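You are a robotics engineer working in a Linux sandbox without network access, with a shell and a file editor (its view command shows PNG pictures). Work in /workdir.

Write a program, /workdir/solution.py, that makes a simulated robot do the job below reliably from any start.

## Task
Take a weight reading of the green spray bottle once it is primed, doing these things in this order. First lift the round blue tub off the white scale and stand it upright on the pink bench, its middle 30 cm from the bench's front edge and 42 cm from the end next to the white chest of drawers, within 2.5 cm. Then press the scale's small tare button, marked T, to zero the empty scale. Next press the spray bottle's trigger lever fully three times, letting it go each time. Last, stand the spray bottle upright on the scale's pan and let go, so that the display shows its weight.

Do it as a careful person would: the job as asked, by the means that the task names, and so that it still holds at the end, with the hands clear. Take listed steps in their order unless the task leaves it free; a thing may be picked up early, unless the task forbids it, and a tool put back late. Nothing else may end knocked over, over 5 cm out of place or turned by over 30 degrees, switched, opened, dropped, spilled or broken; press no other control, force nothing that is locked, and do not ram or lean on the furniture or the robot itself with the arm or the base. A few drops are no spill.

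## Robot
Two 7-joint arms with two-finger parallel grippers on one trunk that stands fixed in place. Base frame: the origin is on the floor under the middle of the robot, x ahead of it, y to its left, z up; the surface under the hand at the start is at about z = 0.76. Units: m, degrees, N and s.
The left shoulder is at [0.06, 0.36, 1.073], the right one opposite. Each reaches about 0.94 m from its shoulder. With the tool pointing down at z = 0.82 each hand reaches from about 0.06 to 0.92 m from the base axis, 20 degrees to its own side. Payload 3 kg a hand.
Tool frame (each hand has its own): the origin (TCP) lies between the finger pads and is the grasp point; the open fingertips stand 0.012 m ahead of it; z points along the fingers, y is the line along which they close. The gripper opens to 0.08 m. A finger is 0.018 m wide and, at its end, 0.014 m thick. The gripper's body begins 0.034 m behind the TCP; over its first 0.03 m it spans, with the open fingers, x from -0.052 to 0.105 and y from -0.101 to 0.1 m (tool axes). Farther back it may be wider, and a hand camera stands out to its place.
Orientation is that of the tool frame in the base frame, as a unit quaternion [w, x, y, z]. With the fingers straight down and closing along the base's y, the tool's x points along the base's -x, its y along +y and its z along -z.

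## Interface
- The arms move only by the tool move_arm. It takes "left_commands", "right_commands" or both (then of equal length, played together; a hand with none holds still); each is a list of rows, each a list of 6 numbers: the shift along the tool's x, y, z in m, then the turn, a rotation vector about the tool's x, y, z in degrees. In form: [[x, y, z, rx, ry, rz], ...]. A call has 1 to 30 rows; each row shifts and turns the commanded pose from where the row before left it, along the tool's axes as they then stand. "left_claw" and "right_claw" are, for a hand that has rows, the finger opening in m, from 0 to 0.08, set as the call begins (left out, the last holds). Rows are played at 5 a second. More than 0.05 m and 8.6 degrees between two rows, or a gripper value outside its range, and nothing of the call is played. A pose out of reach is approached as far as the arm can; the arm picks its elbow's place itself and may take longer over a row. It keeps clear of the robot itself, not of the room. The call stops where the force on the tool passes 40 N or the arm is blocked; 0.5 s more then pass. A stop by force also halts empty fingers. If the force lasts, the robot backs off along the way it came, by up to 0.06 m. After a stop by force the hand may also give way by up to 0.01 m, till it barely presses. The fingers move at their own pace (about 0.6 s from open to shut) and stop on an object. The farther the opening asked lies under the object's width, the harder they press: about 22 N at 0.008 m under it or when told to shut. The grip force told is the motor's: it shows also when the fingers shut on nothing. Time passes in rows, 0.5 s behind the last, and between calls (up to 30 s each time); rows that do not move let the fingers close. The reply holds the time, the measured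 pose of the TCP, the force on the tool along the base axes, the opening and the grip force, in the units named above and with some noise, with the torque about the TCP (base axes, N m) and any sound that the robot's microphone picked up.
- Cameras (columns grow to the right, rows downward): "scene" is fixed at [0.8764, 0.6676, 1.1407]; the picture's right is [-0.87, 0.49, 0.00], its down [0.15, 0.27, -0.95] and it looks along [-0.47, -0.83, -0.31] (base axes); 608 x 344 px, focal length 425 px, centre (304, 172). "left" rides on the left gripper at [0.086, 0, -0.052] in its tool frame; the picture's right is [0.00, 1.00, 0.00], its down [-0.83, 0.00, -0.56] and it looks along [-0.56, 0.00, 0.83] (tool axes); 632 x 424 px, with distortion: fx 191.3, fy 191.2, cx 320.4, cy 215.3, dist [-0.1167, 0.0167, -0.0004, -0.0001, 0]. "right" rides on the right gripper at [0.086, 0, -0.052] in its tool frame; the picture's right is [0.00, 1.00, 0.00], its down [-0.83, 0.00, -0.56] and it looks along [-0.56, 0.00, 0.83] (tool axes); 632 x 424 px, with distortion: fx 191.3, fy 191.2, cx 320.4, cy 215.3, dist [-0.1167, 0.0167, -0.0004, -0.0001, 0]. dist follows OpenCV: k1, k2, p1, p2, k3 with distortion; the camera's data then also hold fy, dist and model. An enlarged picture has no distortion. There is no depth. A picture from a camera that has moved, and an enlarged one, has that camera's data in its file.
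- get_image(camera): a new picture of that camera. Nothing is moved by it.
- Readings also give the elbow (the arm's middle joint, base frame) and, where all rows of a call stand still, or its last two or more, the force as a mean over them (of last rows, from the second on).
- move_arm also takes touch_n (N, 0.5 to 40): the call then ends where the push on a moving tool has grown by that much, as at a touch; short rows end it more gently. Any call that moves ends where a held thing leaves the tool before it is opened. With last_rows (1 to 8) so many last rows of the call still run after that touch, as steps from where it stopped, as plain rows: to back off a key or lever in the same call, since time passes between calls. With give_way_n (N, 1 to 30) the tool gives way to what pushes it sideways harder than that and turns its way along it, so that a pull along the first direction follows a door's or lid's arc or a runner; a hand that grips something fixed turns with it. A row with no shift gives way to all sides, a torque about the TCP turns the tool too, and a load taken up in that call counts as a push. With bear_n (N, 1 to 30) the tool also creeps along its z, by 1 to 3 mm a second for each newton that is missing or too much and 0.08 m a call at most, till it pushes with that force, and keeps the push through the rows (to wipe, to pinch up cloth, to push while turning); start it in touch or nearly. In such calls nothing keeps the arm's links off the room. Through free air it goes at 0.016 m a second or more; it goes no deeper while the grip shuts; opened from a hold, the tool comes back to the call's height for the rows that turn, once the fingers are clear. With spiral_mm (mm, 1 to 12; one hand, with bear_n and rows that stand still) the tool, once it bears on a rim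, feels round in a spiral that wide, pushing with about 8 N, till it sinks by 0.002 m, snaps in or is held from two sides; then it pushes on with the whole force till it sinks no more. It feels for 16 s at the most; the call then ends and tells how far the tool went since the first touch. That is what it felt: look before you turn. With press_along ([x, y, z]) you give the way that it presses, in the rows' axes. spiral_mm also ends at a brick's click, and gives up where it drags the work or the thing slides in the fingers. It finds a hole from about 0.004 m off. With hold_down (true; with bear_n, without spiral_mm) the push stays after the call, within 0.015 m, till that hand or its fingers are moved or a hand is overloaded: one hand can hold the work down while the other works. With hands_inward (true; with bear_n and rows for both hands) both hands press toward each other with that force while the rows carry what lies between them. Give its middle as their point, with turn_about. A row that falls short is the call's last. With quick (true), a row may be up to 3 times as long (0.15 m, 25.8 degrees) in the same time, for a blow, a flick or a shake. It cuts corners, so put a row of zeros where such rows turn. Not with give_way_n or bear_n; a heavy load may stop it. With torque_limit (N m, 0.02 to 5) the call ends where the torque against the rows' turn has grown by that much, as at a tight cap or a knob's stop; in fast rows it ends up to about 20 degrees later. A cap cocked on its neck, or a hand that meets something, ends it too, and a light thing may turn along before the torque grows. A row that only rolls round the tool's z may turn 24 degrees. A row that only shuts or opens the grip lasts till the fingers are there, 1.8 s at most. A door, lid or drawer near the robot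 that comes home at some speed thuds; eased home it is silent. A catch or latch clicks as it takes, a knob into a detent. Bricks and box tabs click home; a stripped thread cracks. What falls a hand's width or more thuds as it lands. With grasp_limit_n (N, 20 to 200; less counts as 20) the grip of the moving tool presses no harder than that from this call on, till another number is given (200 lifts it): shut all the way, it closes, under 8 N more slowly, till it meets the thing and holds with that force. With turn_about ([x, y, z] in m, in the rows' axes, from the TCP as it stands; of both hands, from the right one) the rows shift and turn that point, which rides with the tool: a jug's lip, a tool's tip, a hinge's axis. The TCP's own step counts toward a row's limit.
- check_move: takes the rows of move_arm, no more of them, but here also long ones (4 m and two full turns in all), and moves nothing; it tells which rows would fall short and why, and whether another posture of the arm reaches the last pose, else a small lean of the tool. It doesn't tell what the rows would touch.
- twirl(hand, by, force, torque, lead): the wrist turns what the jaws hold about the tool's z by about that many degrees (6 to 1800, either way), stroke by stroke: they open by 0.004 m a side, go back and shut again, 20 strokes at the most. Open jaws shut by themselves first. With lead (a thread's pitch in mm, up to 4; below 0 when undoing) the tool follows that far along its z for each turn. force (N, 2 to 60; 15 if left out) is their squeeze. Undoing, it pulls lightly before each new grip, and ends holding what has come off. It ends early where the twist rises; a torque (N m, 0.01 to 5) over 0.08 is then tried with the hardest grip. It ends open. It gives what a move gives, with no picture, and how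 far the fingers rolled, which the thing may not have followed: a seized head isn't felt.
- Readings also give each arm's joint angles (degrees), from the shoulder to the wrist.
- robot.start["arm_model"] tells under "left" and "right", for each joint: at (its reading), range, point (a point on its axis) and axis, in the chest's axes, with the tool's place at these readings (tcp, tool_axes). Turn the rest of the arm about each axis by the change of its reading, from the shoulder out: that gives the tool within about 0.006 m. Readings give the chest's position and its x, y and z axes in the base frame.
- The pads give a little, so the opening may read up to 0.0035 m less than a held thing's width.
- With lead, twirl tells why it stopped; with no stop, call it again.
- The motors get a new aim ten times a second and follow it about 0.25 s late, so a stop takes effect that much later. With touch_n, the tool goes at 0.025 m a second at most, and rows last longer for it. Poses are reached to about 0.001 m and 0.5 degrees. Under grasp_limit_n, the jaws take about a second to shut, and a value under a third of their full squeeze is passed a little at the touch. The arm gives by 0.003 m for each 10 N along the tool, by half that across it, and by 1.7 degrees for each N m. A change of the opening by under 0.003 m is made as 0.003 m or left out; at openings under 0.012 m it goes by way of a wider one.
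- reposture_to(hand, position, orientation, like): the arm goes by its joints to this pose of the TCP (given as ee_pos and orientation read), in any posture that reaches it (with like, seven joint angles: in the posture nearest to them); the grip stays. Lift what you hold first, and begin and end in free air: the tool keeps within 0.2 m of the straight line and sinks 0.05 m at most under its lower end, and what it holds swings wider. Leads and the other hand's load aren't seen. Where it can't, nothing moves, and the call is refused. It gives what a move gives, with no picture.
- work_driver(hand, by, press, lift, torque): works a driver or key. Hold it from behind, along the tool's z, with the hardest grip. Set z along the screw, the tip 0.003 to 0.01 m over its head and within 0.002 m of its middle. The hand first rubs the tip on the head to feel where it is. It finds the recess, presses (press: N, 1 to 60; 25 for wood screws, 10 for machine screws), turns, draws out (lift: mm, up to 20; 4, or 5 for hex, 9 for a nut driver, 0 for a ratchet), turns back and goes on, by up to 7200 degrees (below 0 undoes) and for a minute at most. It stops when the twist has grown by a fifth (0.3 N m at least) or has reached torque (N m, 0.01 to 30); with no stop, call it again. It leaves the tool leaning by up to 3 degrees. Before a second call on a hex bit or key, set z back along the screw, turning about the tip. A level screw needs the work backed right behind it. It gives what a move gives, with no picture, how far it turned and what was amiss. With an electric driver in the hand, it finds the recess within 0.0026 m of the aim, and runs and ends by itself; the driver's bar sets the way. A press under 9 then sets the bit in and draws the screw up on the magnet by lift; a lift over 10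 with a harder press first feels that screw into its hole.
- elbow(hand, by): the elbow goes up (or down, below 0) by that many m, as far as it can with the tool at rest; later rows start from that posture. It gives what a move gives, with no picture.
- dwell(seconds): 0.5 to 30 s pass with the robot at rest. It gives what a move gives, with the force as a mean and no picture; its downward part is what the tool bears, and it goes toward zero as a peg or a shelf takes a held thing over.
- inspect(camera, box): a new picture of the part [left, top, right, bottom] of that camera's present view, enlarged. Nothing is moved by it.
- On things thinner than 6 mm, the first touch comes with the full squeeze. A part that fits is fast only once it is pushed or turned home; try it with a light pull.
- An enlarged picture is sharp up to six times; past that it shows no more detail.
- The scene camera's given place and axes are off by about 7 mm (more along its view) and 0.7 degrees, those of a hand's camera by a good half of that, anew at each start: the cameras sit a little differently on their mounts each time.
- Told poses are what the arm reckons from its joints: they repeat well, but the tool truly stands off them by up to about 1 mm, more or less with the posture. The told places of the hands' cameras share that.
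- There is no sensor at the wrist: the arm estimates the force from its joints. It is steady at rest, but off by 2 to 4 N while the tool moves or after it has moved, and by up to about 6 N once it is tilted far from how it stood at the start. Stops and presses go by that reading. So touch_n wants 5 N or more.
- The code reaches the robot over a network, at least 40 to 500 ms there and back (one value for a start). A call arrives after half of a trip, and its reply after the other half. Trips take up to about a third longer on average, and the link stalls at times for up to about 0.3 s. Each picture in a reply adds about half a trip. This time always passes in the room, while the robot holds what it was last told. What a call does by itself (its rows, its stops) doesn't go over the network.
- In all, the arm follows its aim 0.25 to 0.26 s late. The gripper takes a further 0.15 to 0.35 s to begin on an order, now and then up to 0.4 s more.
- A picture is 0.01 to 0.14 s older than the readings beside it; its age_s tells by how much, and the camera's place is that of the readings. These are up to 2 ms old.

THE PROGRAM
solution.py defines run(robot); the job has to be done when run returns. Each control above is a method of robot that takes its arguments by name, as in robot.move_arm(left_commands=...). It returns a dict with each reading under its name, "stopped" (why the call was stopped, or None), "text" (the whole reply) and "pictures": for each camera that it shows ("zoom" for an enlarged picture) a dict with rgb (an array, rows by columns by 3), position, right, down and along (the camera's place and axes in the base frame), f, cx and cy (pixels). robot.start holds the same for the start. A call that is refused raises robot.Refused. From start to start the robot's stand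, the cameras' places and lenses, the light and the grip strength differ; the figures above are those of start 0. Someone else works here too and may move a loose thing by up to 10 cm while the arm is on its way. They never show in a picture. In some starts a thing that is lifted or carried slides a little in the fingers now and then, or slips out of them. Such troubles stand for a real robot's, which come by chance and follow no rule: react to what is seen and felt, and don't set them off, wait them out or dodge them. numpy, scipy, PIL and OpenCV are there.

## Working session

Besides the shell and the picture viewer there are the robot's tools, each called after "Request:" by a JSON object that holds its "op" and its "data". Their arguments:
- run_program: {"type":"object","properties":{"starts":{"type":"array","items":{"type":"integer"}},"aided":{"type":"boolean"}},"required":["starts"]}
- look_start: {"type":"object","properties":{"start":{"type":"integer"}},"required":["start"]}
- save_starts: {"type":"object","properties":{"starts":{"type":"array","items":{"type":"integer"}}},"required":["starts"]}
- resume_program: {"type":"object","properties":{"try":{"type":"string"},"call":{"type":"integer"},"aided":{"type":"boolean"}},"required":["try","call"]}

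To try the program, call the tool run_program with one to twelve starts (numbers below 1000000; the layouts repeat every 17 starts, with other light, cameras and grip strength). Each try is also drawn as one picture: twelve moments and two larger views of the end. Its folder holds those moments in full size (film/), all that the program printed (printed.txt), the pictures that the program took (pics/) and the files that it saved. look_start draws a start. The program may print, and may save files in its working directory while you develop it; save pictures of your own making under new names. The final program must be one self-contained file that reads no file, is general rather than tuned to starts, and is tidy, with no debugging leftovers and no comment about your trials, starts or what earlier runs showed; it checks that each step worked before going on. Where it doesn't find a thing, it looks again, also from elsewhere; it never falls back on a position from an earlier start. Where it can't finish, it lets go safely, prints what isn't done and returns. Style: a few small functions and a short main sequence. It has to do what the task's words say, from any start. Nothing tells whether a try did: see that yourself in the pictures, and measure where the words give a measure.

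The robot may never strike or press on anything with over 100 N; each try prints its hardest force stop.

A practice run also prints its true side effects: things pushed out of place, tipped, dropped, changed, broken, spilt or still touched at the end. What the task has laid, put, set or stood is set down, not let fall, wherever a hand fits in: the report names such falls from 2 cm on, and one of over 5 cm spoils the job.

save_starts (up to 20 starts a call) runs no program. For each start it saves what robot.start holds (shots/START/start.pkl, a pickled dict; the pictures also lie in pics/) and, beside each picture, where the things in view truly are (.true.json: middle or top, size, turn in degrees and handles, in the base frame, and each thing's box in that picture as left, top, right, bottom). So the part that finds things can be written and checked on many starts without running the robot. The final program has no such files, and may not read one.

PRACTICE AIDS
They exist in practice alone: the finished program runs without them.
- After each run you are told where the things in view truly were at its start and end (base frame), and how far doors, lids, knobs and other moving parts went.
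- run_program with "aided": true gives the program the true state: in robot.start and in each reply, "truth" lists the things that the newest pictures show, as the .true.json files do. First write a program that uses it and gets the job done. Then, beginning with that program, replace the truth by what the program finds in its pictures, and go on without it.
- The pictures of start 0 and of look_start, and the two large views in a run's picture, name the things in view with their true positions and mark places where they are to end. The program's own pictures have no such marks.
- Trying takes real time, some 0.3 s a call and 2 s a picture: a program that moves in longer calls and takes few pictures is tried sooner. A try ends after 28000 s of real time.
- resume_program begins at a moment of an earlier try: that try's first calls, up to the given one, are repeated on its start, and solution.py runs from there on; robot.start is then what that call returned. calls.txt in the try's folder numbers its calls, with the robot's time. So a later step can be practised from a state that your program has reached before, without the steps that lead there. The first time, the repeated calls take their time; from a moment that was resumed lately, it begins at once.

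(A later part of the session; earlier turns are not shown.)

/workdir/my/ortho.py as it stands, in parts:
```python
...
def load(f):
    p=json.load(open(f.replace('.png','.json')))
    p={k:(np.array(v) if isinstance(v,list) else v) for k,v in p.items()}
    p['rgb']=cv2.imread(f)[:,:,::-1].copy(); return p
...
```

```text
truly, at the end (base frame, m): hair mask tub middle [0.472, -0.152, 0.781], turned 90.0 degrees; packing bench top [0.7, -0.48, 0.76], turned 90.0 degrees; kitchen scale tare button middle [0.474, 0.105, 0.779], slid to -0.0 (shut 0.0, open 0.002); water spray bottle trigger middle [0.573, 0.118, 0.958], turned to -0.0 degrees (shut 0.0, open 20.0); water spray bottle middle [0.576, 0.149, 0.89], turned 85.0 degrees; kitchen scale pan top [0.578, 0.16, 0.778], turned -90.0 degrees; nude eyeshadow palette lid middle [0.56, -0.54, 0.771], turned to -0.0 degrees (shut 0.0, open 120.0); nude eyeshadow palette middle [0.56, -0.54, 0.764], turned -98.0 degrees; highlighter box middle [0.54, -0.43, 0.764], turned -48.0 degrees; olive handbag flap middle [0.568, -0.22, 0.888], turned to -0.0 degrees (shut 0.0, open 150.0); desk fan vanes middle [0.829, 0.13, 1.025], turned to -0.0 degrees (shut 0.0, open 180.0); binder clip lever middle [0.624, -0.431, 0.768], turned to -0.0 degrees (shut 0.0, open 41.0); thin bangle middle [0.595, -0.645, 0.762], turned 120.0 degrees; kitchen scale middle [0.56, 0.16, 0.769], turned -90.0 degrees; makeup brush middle [0.47, -0.79, 0.776], turned 94.0 degrees; index card middle [0.514, -0.016, 0.76], turned 178.0 degrees
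truly, parts that move: kitchen scale tare button slides from 0 (shut) to 2 (open) mm: -0 at the start, -0 to 1.4 on the way, -0 at the end; water spray bottle trigger turns from 0 (shut) to 20 (open) degrees: -0 at the start, -0 to 20 on the way, -0 at the end; olive handbag flap turns from 0 (shut) to 150 (open) degrees: -0 at the start, -0 to -0 on the way, -0 at the end; desk fan vanes turns from 0 (shut) to 180 (open) degrees: -0 at the start, -0 to -0 on the way, -0 at the end; binder clip lever turns from 0 (shut) to 41 (open) degrees: -0 at the start, -0 to -0 on the way, -0 at the end; nude eyeshadow palette lid turns from 0 (shut) to 120 (open) degrees: -0 at the start, -0 to -0 on the way, -0 at the end; desk fan speed dial turns from 0 (shut) to 120 (open) degrees: 0 at the start, 0 to 0 on the way, 0 at the end
Done.

start 204: the program ran to its end; ended at 206 s after 153 calls; force stops 0; side effects: none; picture: runs/031_start204/film.png
truly, at the start (base frame, m): hair mask tub middle [0.628, 0.21, 0.799], turned 90.0 degrees; packing bench top [0.75, -0.43, 0.76], turned 90.0 degrees; kitchen scale tare button middle [0.524, 0.155, 0.779], slid to -0.0 (shut 0.0, open 0.002); water spray bottle trigger middle [0.57, 0.011, 0.941], turned to -0.0 degrees (shut 0.0, open 20.0); water spray bottle middle [0.57, 0.042, 0.873], turned 90.0 degrees; kitchen scale pan top [0.628, 0.21, 0.778], turned -90.0 degrees; olive handbag flap middle [0.618, -0.17, 0.888], turned to -0.0 degrees (shut 0.0, open 150.0); olive handbag middle [0.64, -0.17, 0.83], turned -90.0 degrees; hair mask tub lid middle [0.628, 0.21, 0.817], turned 90.0 degrees; kitchen scale middle [0.61, 0.21, 0.769], turned -90.0 degrees; desk fan vanes middle [0.879, 0.18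, 1.025], turned to -0.0 degrees (shut 0.0, open 180.0); hand cream pot lid middle [0.745, -0.3, 0.796], turned -90.0 degrees; index card middle [0.565, 0.04, 0.76], turned -180.0 degrees; highlighter box middle [0.59, -0.38, 0.764], turned -48.0 degrees; ink pad middle [0.805, -0.09, 0.768], turned -90.0 degrees; binder clip lever middle [0.674, -0.381, 0.768], turned to -0.0 degrees (shut 0.0, open 41.0)
truly, at the end (base frame, m): hair mask tub middle [0.525, -0.095, 0.781], turned 90.0 degrees; packing bench top [0.75, -0.43, 0.76], turned 90.0 degrees; kitchen scale tare button middle [0.524, 0.155, 0.779], slid to -0.0 (shut 0.0, open 0.002); water spray bottle trigger middle [0.627, 0.17, 0.958], turned to -0.0 degrees (shut 0.0, open 20.0); water spray bottle middle [0.63, 0.2, 0.89], turned 85.0 degrees; kitchen scale pan top [0.628, 0.21, 0.778], turned -90.0 degrees; nude eyeshadow palette lid middle [0.61, -0.49, 0.771], turned to -0.0 degrees (shut 0.0, open 120.0); nude eyeshadow palette middle [0.61, -0.49, 0.764], turned -98.0 degrees; makeup brush middle [0.52, -0.74, 0.776], turned 94.0 degrees; highlighter box middle [0.59, -0.38, 0.764], turned -48.0 degrees; hair mask tub lid middle [0.525, -0.095, 0.799], turned 90.0 degrees; olive handbag flap middle [0.618, -0.17, 0.888], turned to -0.0 degrees (shut 0.0, open 150.0); makeup brush middle [0.585, -0.74, 0.776], turned 87.0 degrees; thin bangle middle [0.645, -0.595, 0.762], turned 120.0 degrees; index card middle [0.565, 0.04, 0.76], turned -180.0 degrees; kitchen scale middle [0.61, 0.21, 0.769], turned -90.0 degrees
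truly, parts that move: kitchen scale tare button slides from 0 (shut) to 2 (open) mm: -0 at the start, -0 to 1.6 on the way, -0 at the end; water spray bottle trigger turns from 0 (shut) to 20 (open) degrees: -0 at the start, -0 to 20 on the way, -0 at the end; olive handbag flap turns from 0 (shut) to 150 (open) degrees: -0 at the start, -0 to -0 on the way, -0 at the end; desk fan vanes turns from 0 (shut) to 180 (open) degrees: -0 at the start, -0 to -0 on the way, -0 at the end; binder clip lever turns from 0 (shut) to 41 (open) degrees: -0 at the start, -0 to -0 on the way, -0 at the end; nude eyeshadow palette lid turns from 0 (shut) to 120 (open) degrees: -0 at the start, -0 to -0 on the way, -0 at the end; desk fan speed dial turns from 0 (shut) to 120 (open) degrees: 0 at the start, 0 to 0 on the way, 0 at the end
weigh: the spray bottle slid in the fingers
Done.

start 205: the program ran to its end; ended at 164 s after 138 calls; force stops 0; side effects: none; picture: runs/031_start205/film.png
truly, at the start (base frame, m): hair mask tub middle [0.628, 0.11, 0.799], turned 90.0 degrees; packing bench top [0.75, -0.53, 0.76], turned 90.0 degrees; kitchen scale tare button middle [0.524, 0.055, 0.779], slid to -0.0 (shut 0.0, open 0.002); water spray bottle trigger middle [0.57, -0.089, 0.941], turned to -0.0 degrees (shut 0.0, open 20.0); water spray bottle middle [0.57, -0.058, 0.873], turned 90.0 degrees; kitchen scale pan top [0.628, 0.11, 0.778], turned -90.0 degrees; olive handbag flap middle [0.618, -0.27, 0.888], turned to -0.0 degrees (shut 0.0, open 150.0); olive handbag middle [0.64, -0.27, 0.83], turned -90.0 degrees; hair mask tub lid middle [0.628, 0.11, 0.817], turned 90.0 degrees; kitchen scale middle [0.61, 0.11, 0.769], turned -90.0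 degrees; desk fan vanes middle [0.879, 0.08, 1.025], turned to -0.0 degrees (shut 0.0, open 180.0); hand cream pot lid middle [0.745, -0.4, 0.796], turned -90.0 degrees; highlighter box middle [0.59, -0.48, 0.764], turned -48.0 degrees; face cloth middle [0.819, 0.471, 0.803], its own corners [[0.974, 0.313, 0.803], [0.977, 0.615, 0.803], [0.673, 0.623, 0.803], [0.671, 0.321, 0.803]], 100% lying open; hand cream pot middle [0.745, -0.4, 0.779], turned -90.0 degrees; index card middle [0.565, -0.06, 0.76], turned -180.0 degrees
truly, at the end (base frame, m): hair mask tub middle [0.528, -0.197, 0.781], turned 90.0 degrees; packing bench top [0.75, -0.53, 0.76], turned 90.0 degrees; kitchen scale tare button middle [0.524, 0.055, 0.779], slid to -0.0 (shut 0.0, open 0.002); water spray bottle trigger middle [0.625, 0.071, 0.958], turned to -0.0 degrees (shut 0.0, open 20.0); water spray bottle middle [0.63, 0.101, 0.89], turned 80.0 degrees; kitchen scale pan top [0.628, 0.11, 0.778], turned -90.0 degrees; olive handbag flap middle [0.618, -0.27, 0.888], turned to -0.0 degrees (shut 0.0, open 150.0); highlighter box middle [0.59, -0.48, 0.764], turned -48.0 degrees; nude eyeshadow palette lid middle [0.61, -0.59, 0.771], turned to -0.0 degrees (shut 0.0, open 120.0); nude eyeshadow palette middle [0.61, -0.59, 0.764], turned -98.0 degrees; kitchen scale middle [0.61, 0.11, 0.769], turned -90.0 degrees; binder clip lever middle [0.674, -0.481, 0.768], turned to -0.0 degrees (shut 0.0, open 41.0)
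truly, parts that move: kitchen scale tare button slides from 0 (shut) to 2 (open) mm: -0 at the start, -0 to 1.5 on the way, -0 at the end; water spray bottle trigger turns from 0 (shut) to 20 (open) degrees: -0 at the start, -0 to 20 on the way, -0 at the end; olive handbag flap turns from 0 (shut) to 150 (open) degrees: -0 at the start, -0 to -0 on the way, -0 at the end; desk fan vanes turns from 0 (shut) to 180 (open) degrees: -0 at the start, -0 to -0 on the way, -0 at the end; desk fan speed dial turns from 0 (shut) to 120 (open) degrees: 0 at the start, 0 to 0 on the way, 0 at the end; nude eyeshadow palette lid turns from 0 (shut) to 120 (open) degrees: -0 at the start, -0 to -0 on the way, -0 at the end; binder clip lever turns from 0 (shut) to 41 (open) degrees: -0 at the start, -0 to -0 on the way, -0 at the end
Done.

start 206: the program ran to its end; ended at 157 s after 133 calls; force stops 0; side effects: none; picture: runs/031_start206/film.png
truly, at the start (base frame, m): hair mask tub middle [0.578, 0.16, 0.799], turned 90.0 degrees; packing bench top [0.7, -0.48, 0.76], turned 90.0 degrees; kitchen scale tare button middle [0.474, 0.105, 0.779], slid to -0.0 (shut 0.0, open 0.002); water spray bottle trigger middle [0.52, -0.039, 0.941], turned to -0.0 degrees (shut 0.0, open 20.0); water spray bottle middle [0.52, -0.008, 0.873], turned 90.0 degrees; kitchen scale pan top [0.578, 0.16, 0.778], turned -90.0 degrees; olive handbag flap middle [0.568, -0.22, 0.888], turned to -0.0 degrees (shut 0.0, open 150.0); hair mask tub lid middle [0.578, 0.16, 0.817], turned 90.0 degrees; olive handbag middle [0.59, -0.22, 0.83], turned -90.0 degrees; kitchen scale middle [0.56, 0.16, 0.769], turned -90.0 degrees; hand cream pot lid middle [0.695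, -0.35, 0.796], turned -90.0 degrees; desk fan vanes middle [0.829, 0.13, 1.025], turned to -0.0 degrees (shut 0.0, open 180.0); nail polish bottle cap middle [0.775, -0.384, 0.797], turned -90.0 degrees; ink pad middle [0.755, -0.14, 0.768], turned -90.0 degrees; nail polish bottle cap middle [0.769, -0.432, 0.797], turned -90.0 degrees; binder clip lever middle [0.624, -0.431, 0.768], turned to -0.0 degrees (shut 0.0, open 41.0)
truly, at the end (base frame, m): hair mask tub middle [0.476, -0.147, 0.781], turned 90.0 degrees; packing bench top [0.7, -0.48, 0.76], turned 90.0 degrees; kitchen scale tare button middle [0.474, 0.105, 0.779], slid to -0.0 (shut 0.0, open 0.002); water spray bottle trigger middle [0.578, 0.117, 0.958], turned to -0.0 degrees (shut 0.0, open 20.0); water spray bottle middle [0.579, 0.148, 0.89], turned 89.0 degrees; kitchen scale pan top [0.578, 0.16, 0.778], turned -90.0 degrees; kitchen scale middle [0.56, 0.16, 0.769], turned -90.0 degrees; nude eyeshadow palette lid middle [0.56, -0.54, 0.771], turned to -0.0 degrees (shut 0.0, open 120.0); nude eyeshadow palette middle [0.56, -0.54, 0.764], turned -98.0 degrees; highlighter box middle [0.54, -0.43, 0.764], turned -48.0 degrees; index card middle [0.515, -0.011, 0.76], turned -180.0 degrees; desk fan vanes middle [0.829, 0.13, 1.025], turned to -0.0 degrees (shut 0.0, open 180.0); olive handbag flap middle [0.568, -0.22, 0.888], turned to -0.0 degrees (shut 0.0, open 150.0); binder clip lever middle [0.624, -0.431, 0.768], turned to -0.0 degrees (shut 0.0, open 41.0); hair mask tub lid middle [0.476, -0.147, 0.799], turned 90.0 degrees; thin bangle middle [0.595, -0.645, 0.762], turned 120.0 degrees
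truly, parts that move: kitchen scale tare button slides from 0 (shut) to 2 (open) mm: -0 at the start, -0 to 1.6 on the way, -0 at the end; water spray bottle trigger turns from 0 (shut) to 20 (open) degrees: -0 at the start, -0 to 20 on the way, -0 at the end; olive handbag flap turns from 0 (shut) to 150 (open) degrees: -0 at the start, -0 to -0 on the way, -0 at the end; desk fan vanes turns from 0 (shut) to 180 (open) degrees: -0 at the start, -0 to -0 on the way, -0 at the end; binder clip lever turns from 0 (shut) to 41 (open) degrees: -0 at the start, -0 to -0 on the way, -0 at the end; desk fan speed dial turns from 0 (shut) to 120 (open) degrees: 0 at the start, 0 to 0 on the way, 0 at the end; nude eyeshadow palette lid turns from 0 (shut) to 120 (open) degrees: -0 at the start, -0 to -0 on the way, -0 at the end
Done.

start 207: the program ran to its end; ended at 162 s after 137 calls; force stops 0; side effects: none; picture: runs/031_start207/film.png
truly, at the start (base frame, m): hair mask tub middle [0.628, 0.21, 0.799], turned 90.0 degrees; packing bench top [0.75, -0.43, 0.76], turned 90.0 degrees; kitchen scale tare button middle [0.524, 0.155, 0.779], slid to -0.0 (shut 0.0, open 0.002); water spray bottle trigger middle [0.57, 0.011, 0.941], turned to -0.0 degrees (shut 0.0, open 20.0); water spray bottle middle [0.57, 0.042, 0.873], turned 90.0 degrees; kitchen scale pan top [0.628, 0.21, 0.778], turned -90.0 degrees; olive handbag flap middle [0.618, -0.17, 0.888], turned to -0.0 degrees (shut 0.0, open 150.0); olive handbag middle [0.64, -0.17, 0.83], turned -90.0 degrees; hand cream pot lid middle [0.745, -0.3, 0.796], turned -90.0 degrees; hair mask tub lid middle [0.628, 0.21, 0.817], turned 90.0 degrees; nail polish bottle cap middle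 [0.825, -0.334, 0.797], turned -90.0 degrees; kitchen scale middle [0.61, 0.21, 0.769], turned -90.0 degrees; ink pad middle [0.805, -0.09, 0.768], turned -90.0 degrees; nail polish bottle cap middle [0.819, -0.382, 0.797], turned -90.0 degrees; binder clip lever middle [0.674, -0.381, 0.768], turned to -0.0 degrees (shut 0.0, open 41.0); nail polish bottle middle [0.825, -0.334, 0.781], turned -90.0 degrees
truly, at the end (base frame, m): hair mask tub middle [0.528, -0.093, 0.781], turned 90.0 degrees; packing bench top [0.75, -0.43, 0.76], turned 90.0 degrees; kitchen scale tare button middle [0.524, 0.155, 0.779], slid to -0.0 (shut 0.0, open 0.002); water spray bottle trigger middle [0.631, 0.167, 0.958], turned to -0.0 degrees (shut 0.0, open 20.0); water spray bottle middle [0.632, 0.198, 0.89], turned 89.0 degrees; kitchen scale pan top [0.628, 0.21, 0.778], turned -90.0 degrees; nude eyeshadow palette lid middle [0.61, -0.49, 0.771], turned to -0.0 degrees (shut 0.0, open 120.0); nude eyeshadow palette middle [0.61, -0.49, 0.764], turned -98.0 degrees; makeup brush middle [0.52, -0.74, 0.776], turned 94.0 degrees; highlighter box middle [0.59, -0.38, 0.764], turned -48.0 degrees; hair mask tub lid middle [0.528, -0.093, 0.799], turned 90.0 degrees; olive handbag flap middle [0.618, -0.17, 0.888], turned to -0.0 degrees (shut 0.0, open 150.0); makeup brush middle [0.585, -0.74, 0.776], turned 87.0 degrees; thin bangle middle [0.645, -0.595, 0.762], turned 120.0 degrees; index card middle [0.565, 0.041, 0.76], turned -180.0 degrees; kitchen scale middle [0.61, 0.21, 0.769], turned -90.0 degrees
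truly, parts that move: kitchen scale tare button slides from 0 (shut) to 2 (open) mm: -0 at the start, -0 to 1.6 on the way, -0 at the end; water spray bottle trigger turns from 0 (shut) to 20 (open) degrees: -0 at the start, -0 to 20 on the way, -0 at the end; olive handbag flap turns from 0 (shut) to 150 (open) degrees: -0 at the start, -0 to -0 on the way, -0 at the end; binder clip lever turns from 0 (shut) to 41 (open) degrees: -0 at the start, -0 to -0 on the way, -0 at the end; nude eyeshadow palette lid turns from 0 (shut) to 120 (open) degrees: -0 at the start, -0 to -0 on the way, -0 at the end; desk fan vanes turns from 0 (shut) to 180 (open) degrees: -0 at the start, -0 to -0 on the way, -0 at the end; desk fan speed dial turns from 0 (shut) to 120 (open) degrees: 0 at the start, 0 to 0 on the way, 0 at the end
Done.

start 208: the program ran to its end; ended at 172 s after 134 calls; force stops 0; side effects: none; picture: runs/031_start208/film.png
truly, at the start (base frame, m): hair mask tub middle [0.628, 0.11, 0.799], turned 90.0 degrees; kitchen scale tare button middle [0.524, 0.055, 0.779], slid to -0.0 (shut 0.0, open 0.002); water spray bottle trigger middle [0.57, -0.089, 0.941], turned to -0.0 degrees (shut 0.0, open 20.0); water spray bottle middle [0.57, -0.058, 0.873], turned 90.0 degrees; kitchen scale pan top [0.628, 0.11, 0.778], turned -90.0 degrees; olive handbag flap middle [0.618, -0.27, 0.888], turned to -0.0 degrees (shut 0.0, open 150.0); olive handbag middle [0.64, -0.27, 0.83], turned -90.0 degrees; hair mask tub lid middle [0.628, 0.11, 0.817], turned 90.0 degrees; index card middle [0.565, -0.06, 0.76], turned -180.0 degrees; kitchen scale middle [0.61, 0.11, 0.769], turned -90.0 degrees; index card middle [0.7, -0.06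, 0.76], turned -180.0 degrees; face cloth middle [0.819, 0.471, 0.803], its own corners [[0.974, 0.313, 0.803], [0.977, 0.615, 0.803], [0.673, 0.623, 0.803], [0.671, 0.321, 0.803]], 100% lying open; desk fan vanes middle [0.879, 0.08, 1.025], turned to -0.0 degrees (shut 0.0, open 180.0); ink pad middle [0.805, -0.19, 0.768], turned -90.0 degrees; hand cream pot lid middle [0.745, -0.4, 0.796], turned -90.0 degrees; highlighter box middle [0.59, -0.48, 0.764], turned -48.0 degrees
truly, at the end (base frame, m): hair mask tub middle [0.53, -0.193, 0.781], turned 90.0 degrees; packing bench top [0.75, -0.53, 0.76], turned 90.0 degrees; kitchen scale tare button middle [0.524, 0.055, 0.779], slid to -0.0 (shut 0.0, open 0.002); water spray bottle trigger middle [0.636, 0.068, 0.958], turned to -0.0 degrees (shut 0.0, open 20.0); water spray bottle middle [0.637, 0.099, 0.89], turned 89.0 degrees; kitchen scale pan top [0.628, 0.11, 0.778], turned -90.0 degrees; olive handbag flap middle [0.618, -0.27, 0.888], turned to -0.0 degrees (shut 0.0, open 150.0); highlighter box middle [0.59, -0.48, 0.764], turned -48.0 degrees; nude eyeshadow palette lid middle [0.61, -0.59, 0.771], turned to -0.0 degrees (shut 0.0, open 120.0); nude eyeshadow palette middle [0.61, -0.59, 0.764], turned -98.0 degrees; kitchen scale middle [0.61, 0.11, 0.769], turned -90.0 degrees; binder clip lever middle [0.674, -0.481, 0.768], turned to -0.0 degrees (shut 0.0, open 41.0)
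truly, parts that move: kitchen scale tare button slides from 0 (shut) to 2 (open) mm: -0 at the start, -0 to 1.5 on the way, -0 at the end; water spray bottle trigger turns from 0 (shut) to 20 (open) degrees: -0 at the start, -0 to 20 on the way, -0 at the end; olive handbag flap turns from 0 (shut) to 150 (open) degrees: -0 at the start, -0 to -0 on the way, -0 at the end; desk fan vanes turns from 0 (shut) to 180 (open) degrees: -0 at the start, -0 to -0 on the way, -0 at the end; nude eyeshadow palette lid turns from 0 (shut) to 120 (open) degrees: -0 at the start, -0 to -0 on the way, -0 at the end; desk fan speed dial turns from 0 (shut) to 120 (open) degrees: 0 at the start, 0 to 0 on the way, 0 at the end; binder clip lever turns from 0 (shut) to 41 (open) degrees: -0 at the start, -0 to -0 on the way, -0 at the end
Done.

start 209: the program ran to its end; ended at 196 s after 160 calls; force stops 0; side effects: none; picture: runs/031_start209/film.png
truly, at the start (base frame, m): hair mask tub middle [0.578, 0.16, 0.799], turned 90.0 degrees; packing bench top [0.7, -0.48, 0.76], turned 90.0 degrees; kitchen scale tare button middle [0.474, 0.105, 0.779], slid to -0.0 (shut 0.0, open 0.002); water spray bottle trigger middle [0.52, -0.039, 0.941], turned to -0.0 degrees (shut 0.0, open 20.0); water spray bottle middle [0.52, -0.008, 0.873], turned 90.0 degrees; kitchen scale pan top [0.578, 0.16, 0.778], turned -90.0 degrees; olive handbag flap middle [0.568, -0.22, 0.888], turned to -0.0 degrees (shut 0.0, open 150.0); olive handbag middle [0.59, -0.22, 0.83], turned -90.0 degrees; hair mask tub lid middle [0.578, 0.16, 0.817], turned 90.0 degrees; kitchen scale middle [0.56, 0.16, 0.769], turned -90.0 degrees; hand cream pot lid middle [0.695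, -0.35, 0.796], turned -90.0 degrees; hand cream pot middle [0.695, -0.35, 0.779], turned -90.0 degrees; ink pad middle [0.755, -0.14, 0.768], turned -90.0 degrees; highlighter box middle [0.54, -0.43, 0.764], turned -48.0 degrees; binder clip lever middle [0.624, -0.431, 0.768], turned to -0.0 degrees (shut 0.0, open 41.0); nail polish bottle cap middle [0.775, -0.384, 0.797], turned -90.0 degrees
truly, at the end (base frame, m): hair mask tub middle [0.476, -0.147, 0.781], turned 90.0 degrees; packing bench top [0.7, -0.48, 0.76], turned 90.0 degrees; kitchen scale tare button middle [0.474, 0.105, 0.779], slid to -0.0 (shut 0.0, open 0.002); water spray bottle trigger middle [0.576, 0.119, 0.958], turned to -0.0 degrees (shut 0.0, open 20.0); water spray bottle middle [0.579, 0.149, 0.89], turned 84.0 degrees; kitchen scale pan top [0.578, 0.16, 0.778], turned -90.0 degrees; nude eyeshadow palette lid middle [0.56, -0.54, 0.771], turned to -0.0 degrees (shut 0.0, open 120.0); nude eyeshadow palette middle [0.56, -0.54, 0.764], turned -98.0 degrees; highlighter box middle [0.54, -0.43, 0.764], turned -48.0 degrees; olive handbag flap middle [0.568, -0.22, 0.888], turned to -0.0 degrees (shut 0.0, open 150.0); desk fan vanes middle [0.829, 0.13, 1.025], turned to -0.0 degrees (shut 0.0, open 180.0); binder clip lever middle [0.624, -0.431, 0.768], turned to -0.0 degrees (shut 0.0, open 41.0); thin bangle middle [0.595, -0.645, 0.762], turned 120.0 degrees; kitchen scale middle [0.56, 0.16, 0.769], turned -90.0 degrees; makeup brush middle [0.47, -0.79, 0.776], turned 94.0 degrees; index card middle [0.515, -0.011, 0.76], turned 180.0 degrees
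truly, parts that move: kitchen scale tare button slides from 0 (shut) to 2 (open) mm: -0 at the start, -0 to 1.3 on the way, -0 at the end; water spray bottle trigger turns from 0 (shut) to 20 (open) degrees: -0 at the start, -0 to 20 on the way, -0 at the end; olive handbag flap turns from 0 (shut) to 150 (open) degrees: -0 at the start, -0 to -0 on the way, -0 at the end; binder clip lever turns from 0 (shut) to 41 (open) degrees: -0 at the start, -0 to -0 on the way, -0 at the end; nude eyeshadow palette lid turns from 0 (shut) to 120 (open) degrees: -0 at the start, -0 to -0 on the way, -0 at the end; desk fan vanes turns from 0 (shut) to 180 (open) degrees: -0 at the start, -0 to -0 on the way, -0 at the end; desk fan speed dial turns from 0 (shut) to 120 (open) degrees: 0 at the start, 0 to 0 on the way, 0 at the end
move_tub: the tub slid in the fingers
Done.

start 210: the program ran to its end; ended at 209 s after 187 calls; force stops 0; side effects: none; picture: runs/031_start210/film.png
truly, at the start (base frame, m): hair mask tub middle [0.628, 0.21, 0.799], turned 90.0 degrees; packing bench top [0.75, -0.43, 0.76], turned 90.0 degrees; kitchen scale tare button middle [0.524, 0.155, 0.779], slid to -0.0 (shut 0.0, open 0.002); water spray bottle trigger middle [0.57, 0.011, 0.941], turned to -0.0 degrees (shut 0.0, open 20.0); water spray bottle middle [0.57, 0.042, 0.873], turned 90.0 degrees; kitchen scale pan top [0.628, 0.21, 0.778], turned -90.0 degrees; olive handbag flap middle [0.618, -0.17, 0.888], turned to -0.0 degrees (shut 0.0, open 150.0); olive handbag middle [0.64, -0.17, 0.83], turned -90.0 degrees; hand cream pot lid middle [0.745, -0.3, 0.796], turned -90.0 degrees; hair mask tub lid middle [0.628, 0.21, 0.817], turned 90.0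 degrees; ink pad middle [0.805, -0.09, 0.768], turned -90.0 degrees; nail polish bottle cap middle [0.825, -0.334, 0.797], turned -90.0 degrees; index card middle [0.7, 0.04, 0.76], turned -180.0 degrees; index card middle [0.565, 0.04, 0.76], turned -180.0 degrees; rubber stamp middle [0.8, 0.045, 0.799], turned -90.0 degrees; kitchen scale middle [0.61, 0.21, 0.769], turned -90.0 degrees
truly, at the end (base frame, m): hair mask tub middle [0.529, -0.095, 0.781], turned 89.0 degrees; packing bench top [0.75, -0.43, 0.76], turned 90.0 degrees; kitchen scale tare button middle [0.524, 0.155, 0.779], slid to -0.0 (shut 0.0, open 0.002); water spray bottle trigger middle [0.63, 0.17, 0.958], turned to -0.0 degrees (shut 0.0, open 20.0); water spray bottle middle [0.632, 0.2, 0.89], turned 86.0 degrees; kitchen scale pan top [0.628, 0.21, 0.778], turned -90.0 degrees; nude eyeshadow palette lid middle [0.61, -0.49, 0.771], turned to -0.0 degrees (shut 0.0, open 120.0); nude eyeshadow palette middle [0.61, -0.49, 0.764], turned -98.0 degrees; makeup brush middle [0.52, -0.74, 0.776], turned 94.0 degrees; highlighter box middle [0.59, -0.38, 0.764], turned -48.0 degrees; hair mask tub lid middle [0.529, -0.095, 0.799], turned 89.0 degrees; olive handbag flap middle [0.618, -0.17, 0.888], turned to -0.0 degrees (shut 0.0, open 150.0); makeup brush middle [0.585, -0.74, 0.776], turned 87.0 degrees; thin bangle middle [0.645, -0.595, 0.762], turned 120.0 degrees; index card middle [0.565, 0.04, 0.76], turned -180.0 degrees; kitchen scale middle [0.61, 0.21, 0.769], turned -90.0 degrees
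truly, parts that move: kitchen scale tare button slides from 0 (shut) to 2 (open) mm: -0 at the start, -0 to 1.6 on the way, -0 at the end; water spray bottle trigger turns from 0 (shut) to 20 (open) degrees: -0 at the start, -0 to 20 on the way, -0 at the end; olive handbag flap turns from 0 (shut) to 150 (open) degrees: -0 at the start, -0 to -0 on the way, -0 at the end; nude eyeshadow palette lid turns from 0 (shut) to 120 (open) degrees: -0 at the start, -0 to -0 on the way, -0 at the end; desk fan vanes turns from 0 (shut) to 180 (open) degrees: -0 at the start, -0 to -0 on the way, -0 at the end; desk fan speed dial turns from 0 (shut) to 120 (open) degrees: 0 at the start, 0 to 0 on the way, 0 at the end; binder clip lever turns from 0 (shut) to 41 (open) degrees: -0 at the start, -0 to -0 on the way, -0 at the end
move_tub: the tub is not where it was
move_tub: the tub slid in the fingers
Done.

start 211: the program ran to its end; ended at 179 s after 137 calls; force stops 0; side effects: none; picture: runs/031_start211/film.png
truly, at the start (base frame, m): hair mask tub middle [0.628, 0.11, 0.799], turned 90.0 degrees; packing bench top [0.75, -0.53, 0.76], turned 90.0 degrees; kitchen scale tare button middle [0.524, 0.055, 0.779], slid to -0.0 (shut 0.0, open 0.002); water spray bottle trigger middle [0.57, -0.089, 0.941], turned to -0.0 degrees (shut 0.0, open 20.0); water spray bottle middle [0.57, -0.058, 0.873], turned 90.0 degrees; kitchen scale pan top [0.628, 0.11, 0.778], turned -90.0 degrees; olive handbag flap middle [0.618, -0.27, 0.888], turned to -0.0 degrees (shut 0.0, open 150.0); olive handbag middle [0.64, -0.27, 0.83], turned -90.0 degrees; hair mask tub lid middle [0.628, 0.11, 0.817], turned 90.0 degrees; kitchen scale middle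 [0.61, 0.11, 0.769], turned -90.0 degrees; ink pad middle [0.805, -0.19, 0.768], turned -90.0 degrees; highlighter box middle [0.59, -0.48, 0.764], turned -48.0 degrees; index card middle [0.565, -0.06, 0.76], turned -180.0 degrees; binder clip lever middle [0.674, -0.481, 0.768], turned to -0.0 degrees (shut 0.0, open 41.0); nail polish bottle cap middle [0.825, -0.434, 0.797], turned -90.0 degrees; index card middle [0.7, -0.06, 0.76], turned -180.0 degrees
truly, at the end (base frame, m): hair mask tub middle [0.529, -0.197, 0.781], turned 90.0 degrees; packing bench top [0.75, -0.53, 0.76], turned 90.0 degrees; kitchen scale tare button middle [0.524, 0.055, 0.779], slid to -0.0 (shut 0.0, open 0.002); water spray bottle trigger middle [0.627, 0.073, 0.958], turned to -0.0 degrees (shut 0.0, open 20.0); water spray bottle middle [0.626, 0.103, 0.89], turned 92.0 degrees; kitchen scale pan top [0.628, 0.11, 0.778], turned -90.0 degrees; olive handbag flap middle [0.618, -0.27, 0.888], turned to -0.0 degrees (shut 0.0, open 150.0); highlighter box middle [0.59, -0.48, 0.764], turned -48.0 degrees; nude eyeshadow palette lid middle [0.61, -0.59, 0.771], turned to -0.0 degrees (shut 0.0, open 120.0); nude eyeshadow palette middle [0.61, -0.59, 0.764], turned -98.0 degrees; kitchen scale middle [0.61, 0.11, 0.769], turned -90.0 degrees; binder clip lever middle [0.674, -0.481, 0.768], turned to -0.0 degrees (shut 0.0, open 41.0)
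truly, parts that move: kitchen scale tare button slides from 0 (shut) to 2 (open) mm: -0 at the start, -0 to 1.5 on the way, -0 at the end; water spray bottle trigger turns from 0 (shut) to 20 (open) degrees: -0 at the start, -0 to 20 on the way, -0 at the end; olive handbag flap turns from 0 (shut) to 150 (open) degrees: -0 at the start, -0 to -0 on the way, -0 at the end; binder clip lever turns from 0 (shut) to 41 (open) degrees: -0 at the start, -0 to -0 on the way, -0 at the end; nude eyeshadow palette lid turns from 0 (shut) to 120 (open) degrees: -0 at the start, -0 to -0 on the way, -0 at the end; desk fan vanes turns from 0 (shut) to 180 (open) degrees: -0 at the start, -0 to -0 on the way, -0 at the end; desk fan speed dial turns from 0 (shut) to 120 (open) degrees: 0 at the start, 0 to 0 on the way, 0 at the end
Done.
```

View /workdir/runs/031_start202/film.png

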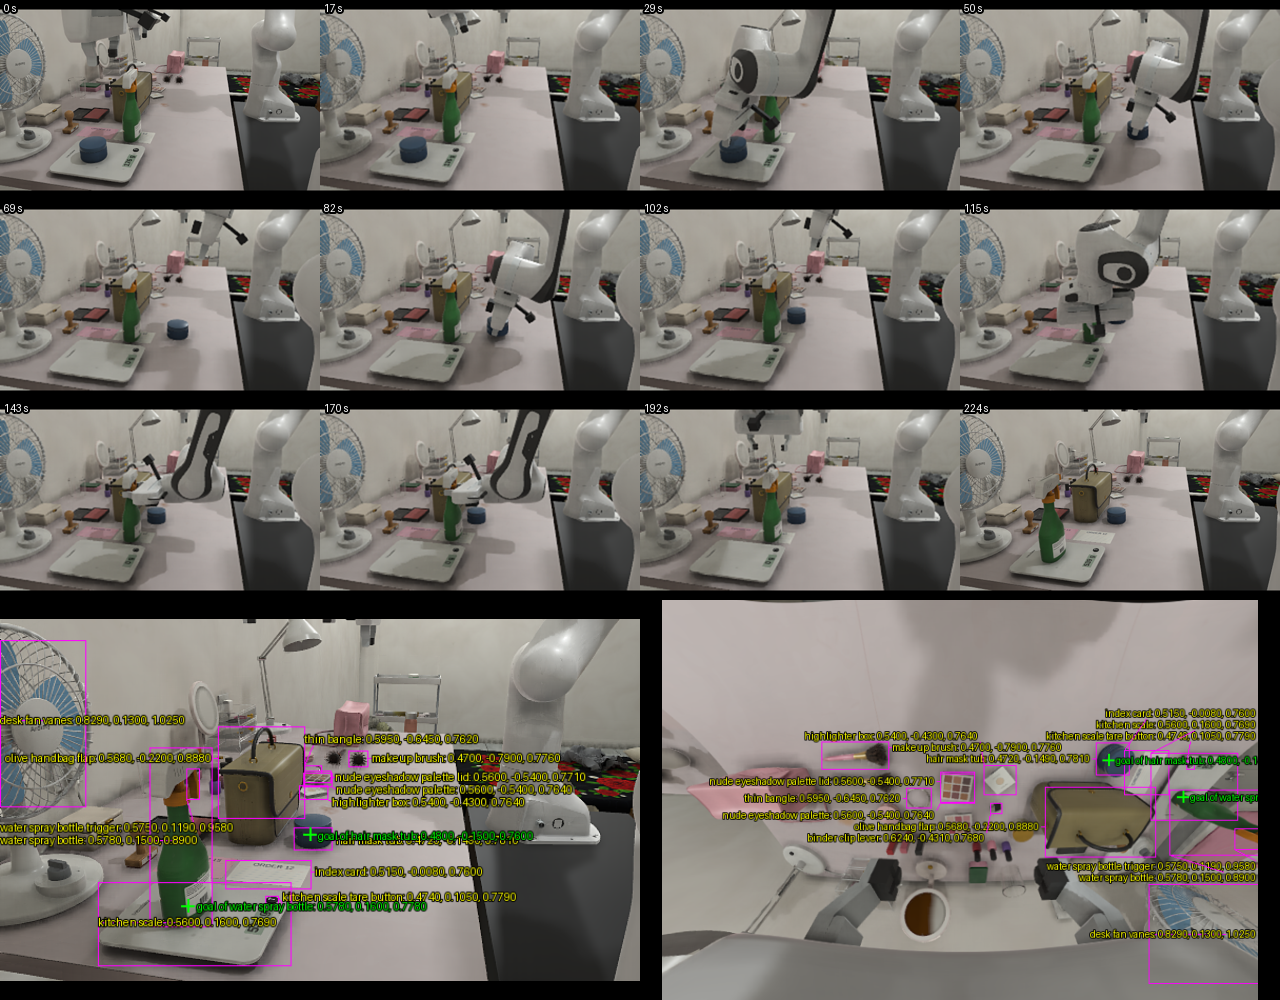

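```bash
cd /workdir/runs && ls 031_start202 031_start202/pics | head -80; sed -n 1,60p 031_start202/calls.txt | cut -c1-220
```

```text
031_start202:
calls.txt
film
film.png
pics
printed.txt
solution.py

031_start202/pics:
000_left.json
000_left.png
000_right.json
000_right.png
000_scene.json
000_scene.png
002_left.json
002_left.png
005_left.json
005_left.png
007_left.json
007_left.png
008_left.json
008_left.png
011_left.json
011_left.png
013_left.json
013_left.png
016_left.json
016_left.png
020_left.json
020_left.png
023_left.json
023_left.png
025_left.json
025_left.png
027_left.json
027_left.png
030_left.json
030_left.png
032_left.json
032_left.png
035_left.json
035_left.png
038_left.json
038_left.png
041_left.json
041_left.png
043_left.json
043_left.png
045_left.json
045_left.png
048_left.json
048_left.png
055_left.json
055_left.png
058_left.json
058_left.png
060_left.json
060_left.png
063_left.json
063_left.png
065_left.json
065_left.png
067_left.json
067_left.png
070_left.json
070_left.png
073_left.json
073_left.png
075_left.json
075_left.png
078_left.json
078_left.png
080_left.json
080_left.png
082_left.json
082_left.png
085_left.json
085_left.png
087_left.json
1 3.2 s move_arm
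2 3.6 s get_image
3 6.5 s move_arm
4 6.9 s get_image
5 9.8 s move_arm
6 10.1 s get_image
7 10.5 s get_image
8 11.7 s move_arm
9 12.0 s get_image
10 14.5 s move_arm
11 14.8 s get_image
12 16.8 s move_arm
13 17.1 s get_image
14 18.9 s move_arm
15 19.9 s move_arm
16 20.9 s move_arm
17 21.1 s get_image
18 22.9 s move_arm
19 23.2 s get_image
20 25.1 s move_arm
21 25.4 s get_image
22 26.6 s move_arm
23 26.9 s get_image
24 29.3 s move_arm
25 29.6 s get_image
26 30.9 s move_arm
27 31.2 s get_image
28 34.8 s move_arm
29 35.0 s get_image
30 37.1 s move_arm
31 38.2 s move_arm
32 38.5 s get_image
33 42.3 s move_arm
34 42.6 s get_image
35 43.9 s move_arm
36 44.2 s get_image
37 46.7 s move_arm
38 47.0 s get_image
39 50.0 s move_arm
40 50.3 s get_image
41 51.8 s move_arm
42 53.2 s move_arm
43 56.8 s move_arm
44 57.8 s move_arm
45 60.6 s move_arm
46 60.9 s get_image
47 62.5 s move_arm
48 62.8 s get_image
49 65.9 s move_arm
50 66.2 s get_image
51 68.9 s move_arm
52 69.2 s get_image
53 71.7 s move_arm
54 72.0 s get_image
55 73.3 s move_arm
56 73.5 s get_image
57 77.1 s move_arm
58 77.4 s get_image
59 79.5 s move_arm
60 80.5 s move_arm
```

```bash
cd /workdir/runs && cat > /tmp/mont.py <<'E'
import sys, glob, json, cv2, numpy as np
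def mont(items, out, cols=4):
    ims=[]
    for f in items:
        im=cv2.imread(f); j=json.load(open(f[:-4]+'.json'))
        im=cv2.resize(im,(395,265))
        cv2.putText(im,f.split('/')[0][-3:]+' '+f.split('/')[-1][:3]+' '+str(np.round(j['position'],3)),(3,14),0,0.42,(0,255,255),1)
        ims.append(im)
    while len(ims)%cols: ims.append(np.zeros_like(ims[0]))
    cv2.imwrite(out,np.vstack([np.hstack(ims[i:i+cols]) for i in range(0,len(ims),cols)]))
if __name__=='__main__':
    d,a,b=sys.argv[1],int(sys.argv[2]),int(sys.argv[3])
    fs=sorted(glob.glob(d+'/pics/*_left.png'))[a:b]
    mont(fs,sys.argv[4])
E
python3 /tmp/mont.py 031_start202 12 24 /tmp/m202.png; python3 /tmp/mont.py 031_start210 10 34 /tmp/m210.png; cat 031_start210/printed.txt
```

```text
move_tub: the tub is not where it was
move_tub: the tub slid in the fingers
Done.
```

View /tmp/m202.png

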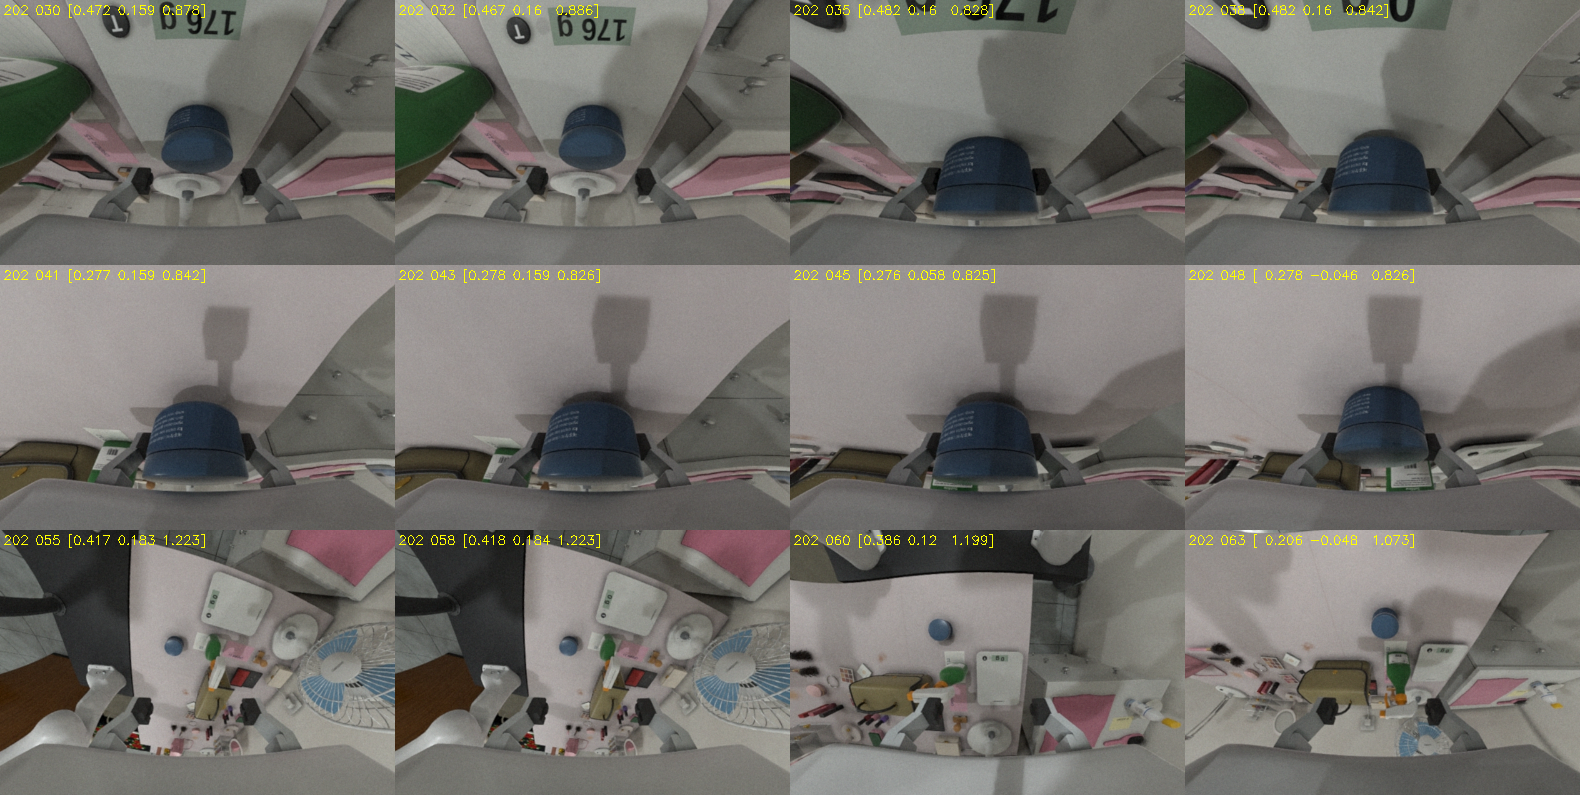

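View /tmp/m210.png

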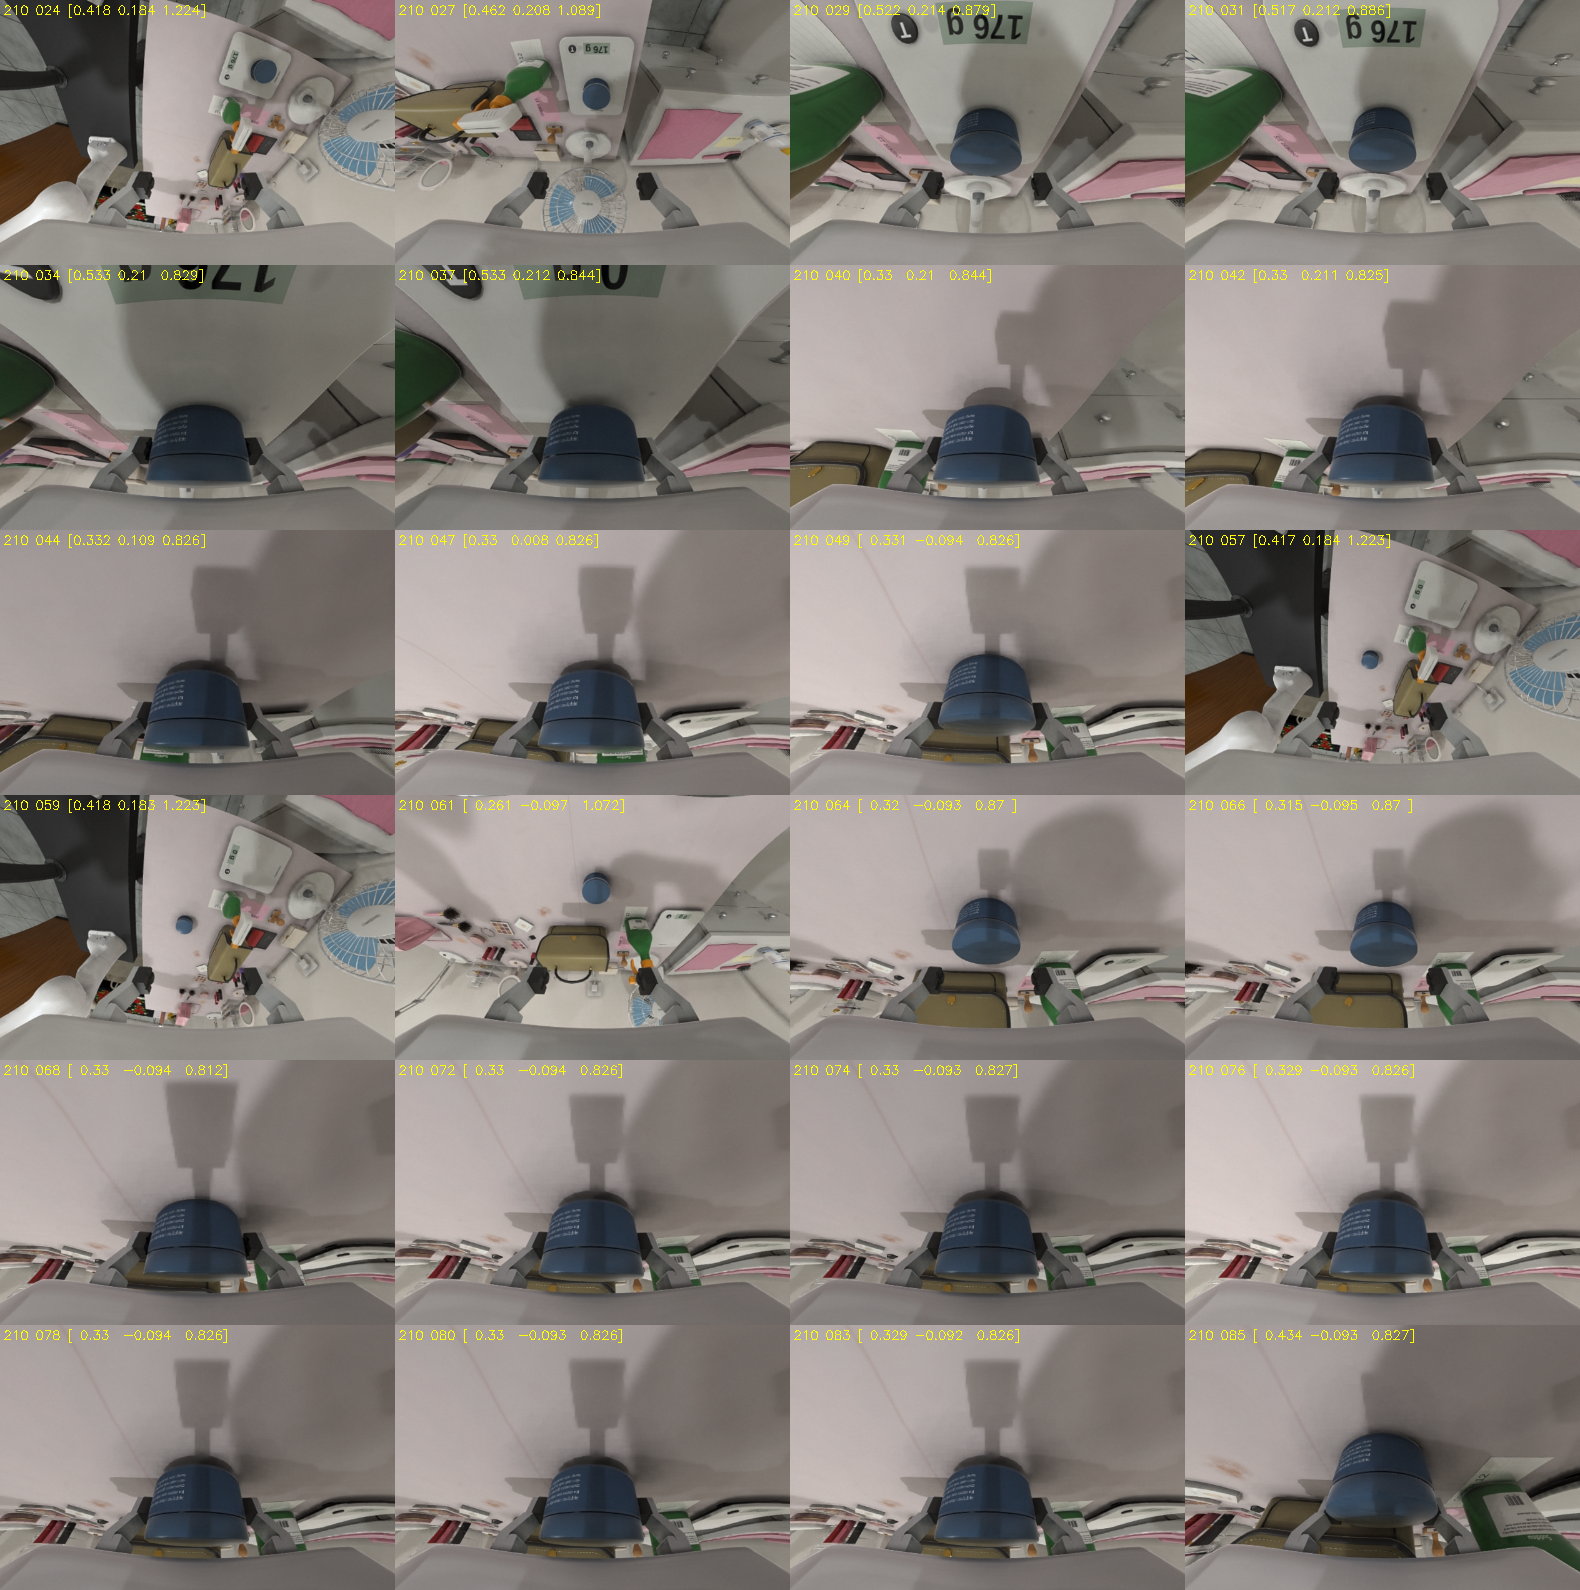

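```bash
cd /workdir/runs && python3 - <<'E'
import sys; sys.path.insert(0,'/tmp')
import glob, json, cv2, numpy as np
from mont import mont
fs=sorted(glob.glob('031_start204/pics/*_left.png'))
mont(fs[-20:],'/tmp/m204.png')
# last hand picture of every try, cropped around the scale's display
pans={}
ims=[]
for s in range(200,212):
    d=f'031_start{s}'
    fs=sorted(glob.glob(d+'/pics/*_left.png'))
    f=fs[-1]; j=json.load(open(f[:-4]+'.json'))
    pan={200:(.578,.16),201:(.628,.11),202:(.578,.16),203:(.578,.16),204:(.628,.21),205:(.628,.11),206:(.578,.16),207:(.628,.21),208:(.628,.11),209:(.578,.16),210:(.628,.21),211:(.628,.11)}[s]
    p=np.array([pan[0]-0.06,pan[1],0.778])-j['position']
    q=np.array([j['right'],j['down'],j['along']])@p
    u,v=j['cx']+j['f']*q[0]/q[2], j['cy']+j['f']*q[1]/q[2]
    im=cv2.imread(f)
    c=cv2.getRectSubPix(im,(100,100),(u,v))
    c=cv2.resize(cv2.rotate(c,cv2.ROTATE_90_COUNTERCLOCKWISE),(390,390),interpolation=cv2.INTER_CUBIC)
    cv2.putText(c,str(s),(3,20),0,0.7,(0,255,255),2)
    ims.append(c)
cv2.imwrite('/tmp/ends.png',np.vstack([np.hstack(ims[i:i+4]) for i in range(0,12,4)]))
E
ls 031_start204/film
```

```text
00_0s.png
01_19s.png
02_30s.png
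03_49s.png
04_66s.png
05_86s.png
06_99s.png
07_118s.png
08_140s.png
09_166s.png
10_185s.png
11_206s.png
```

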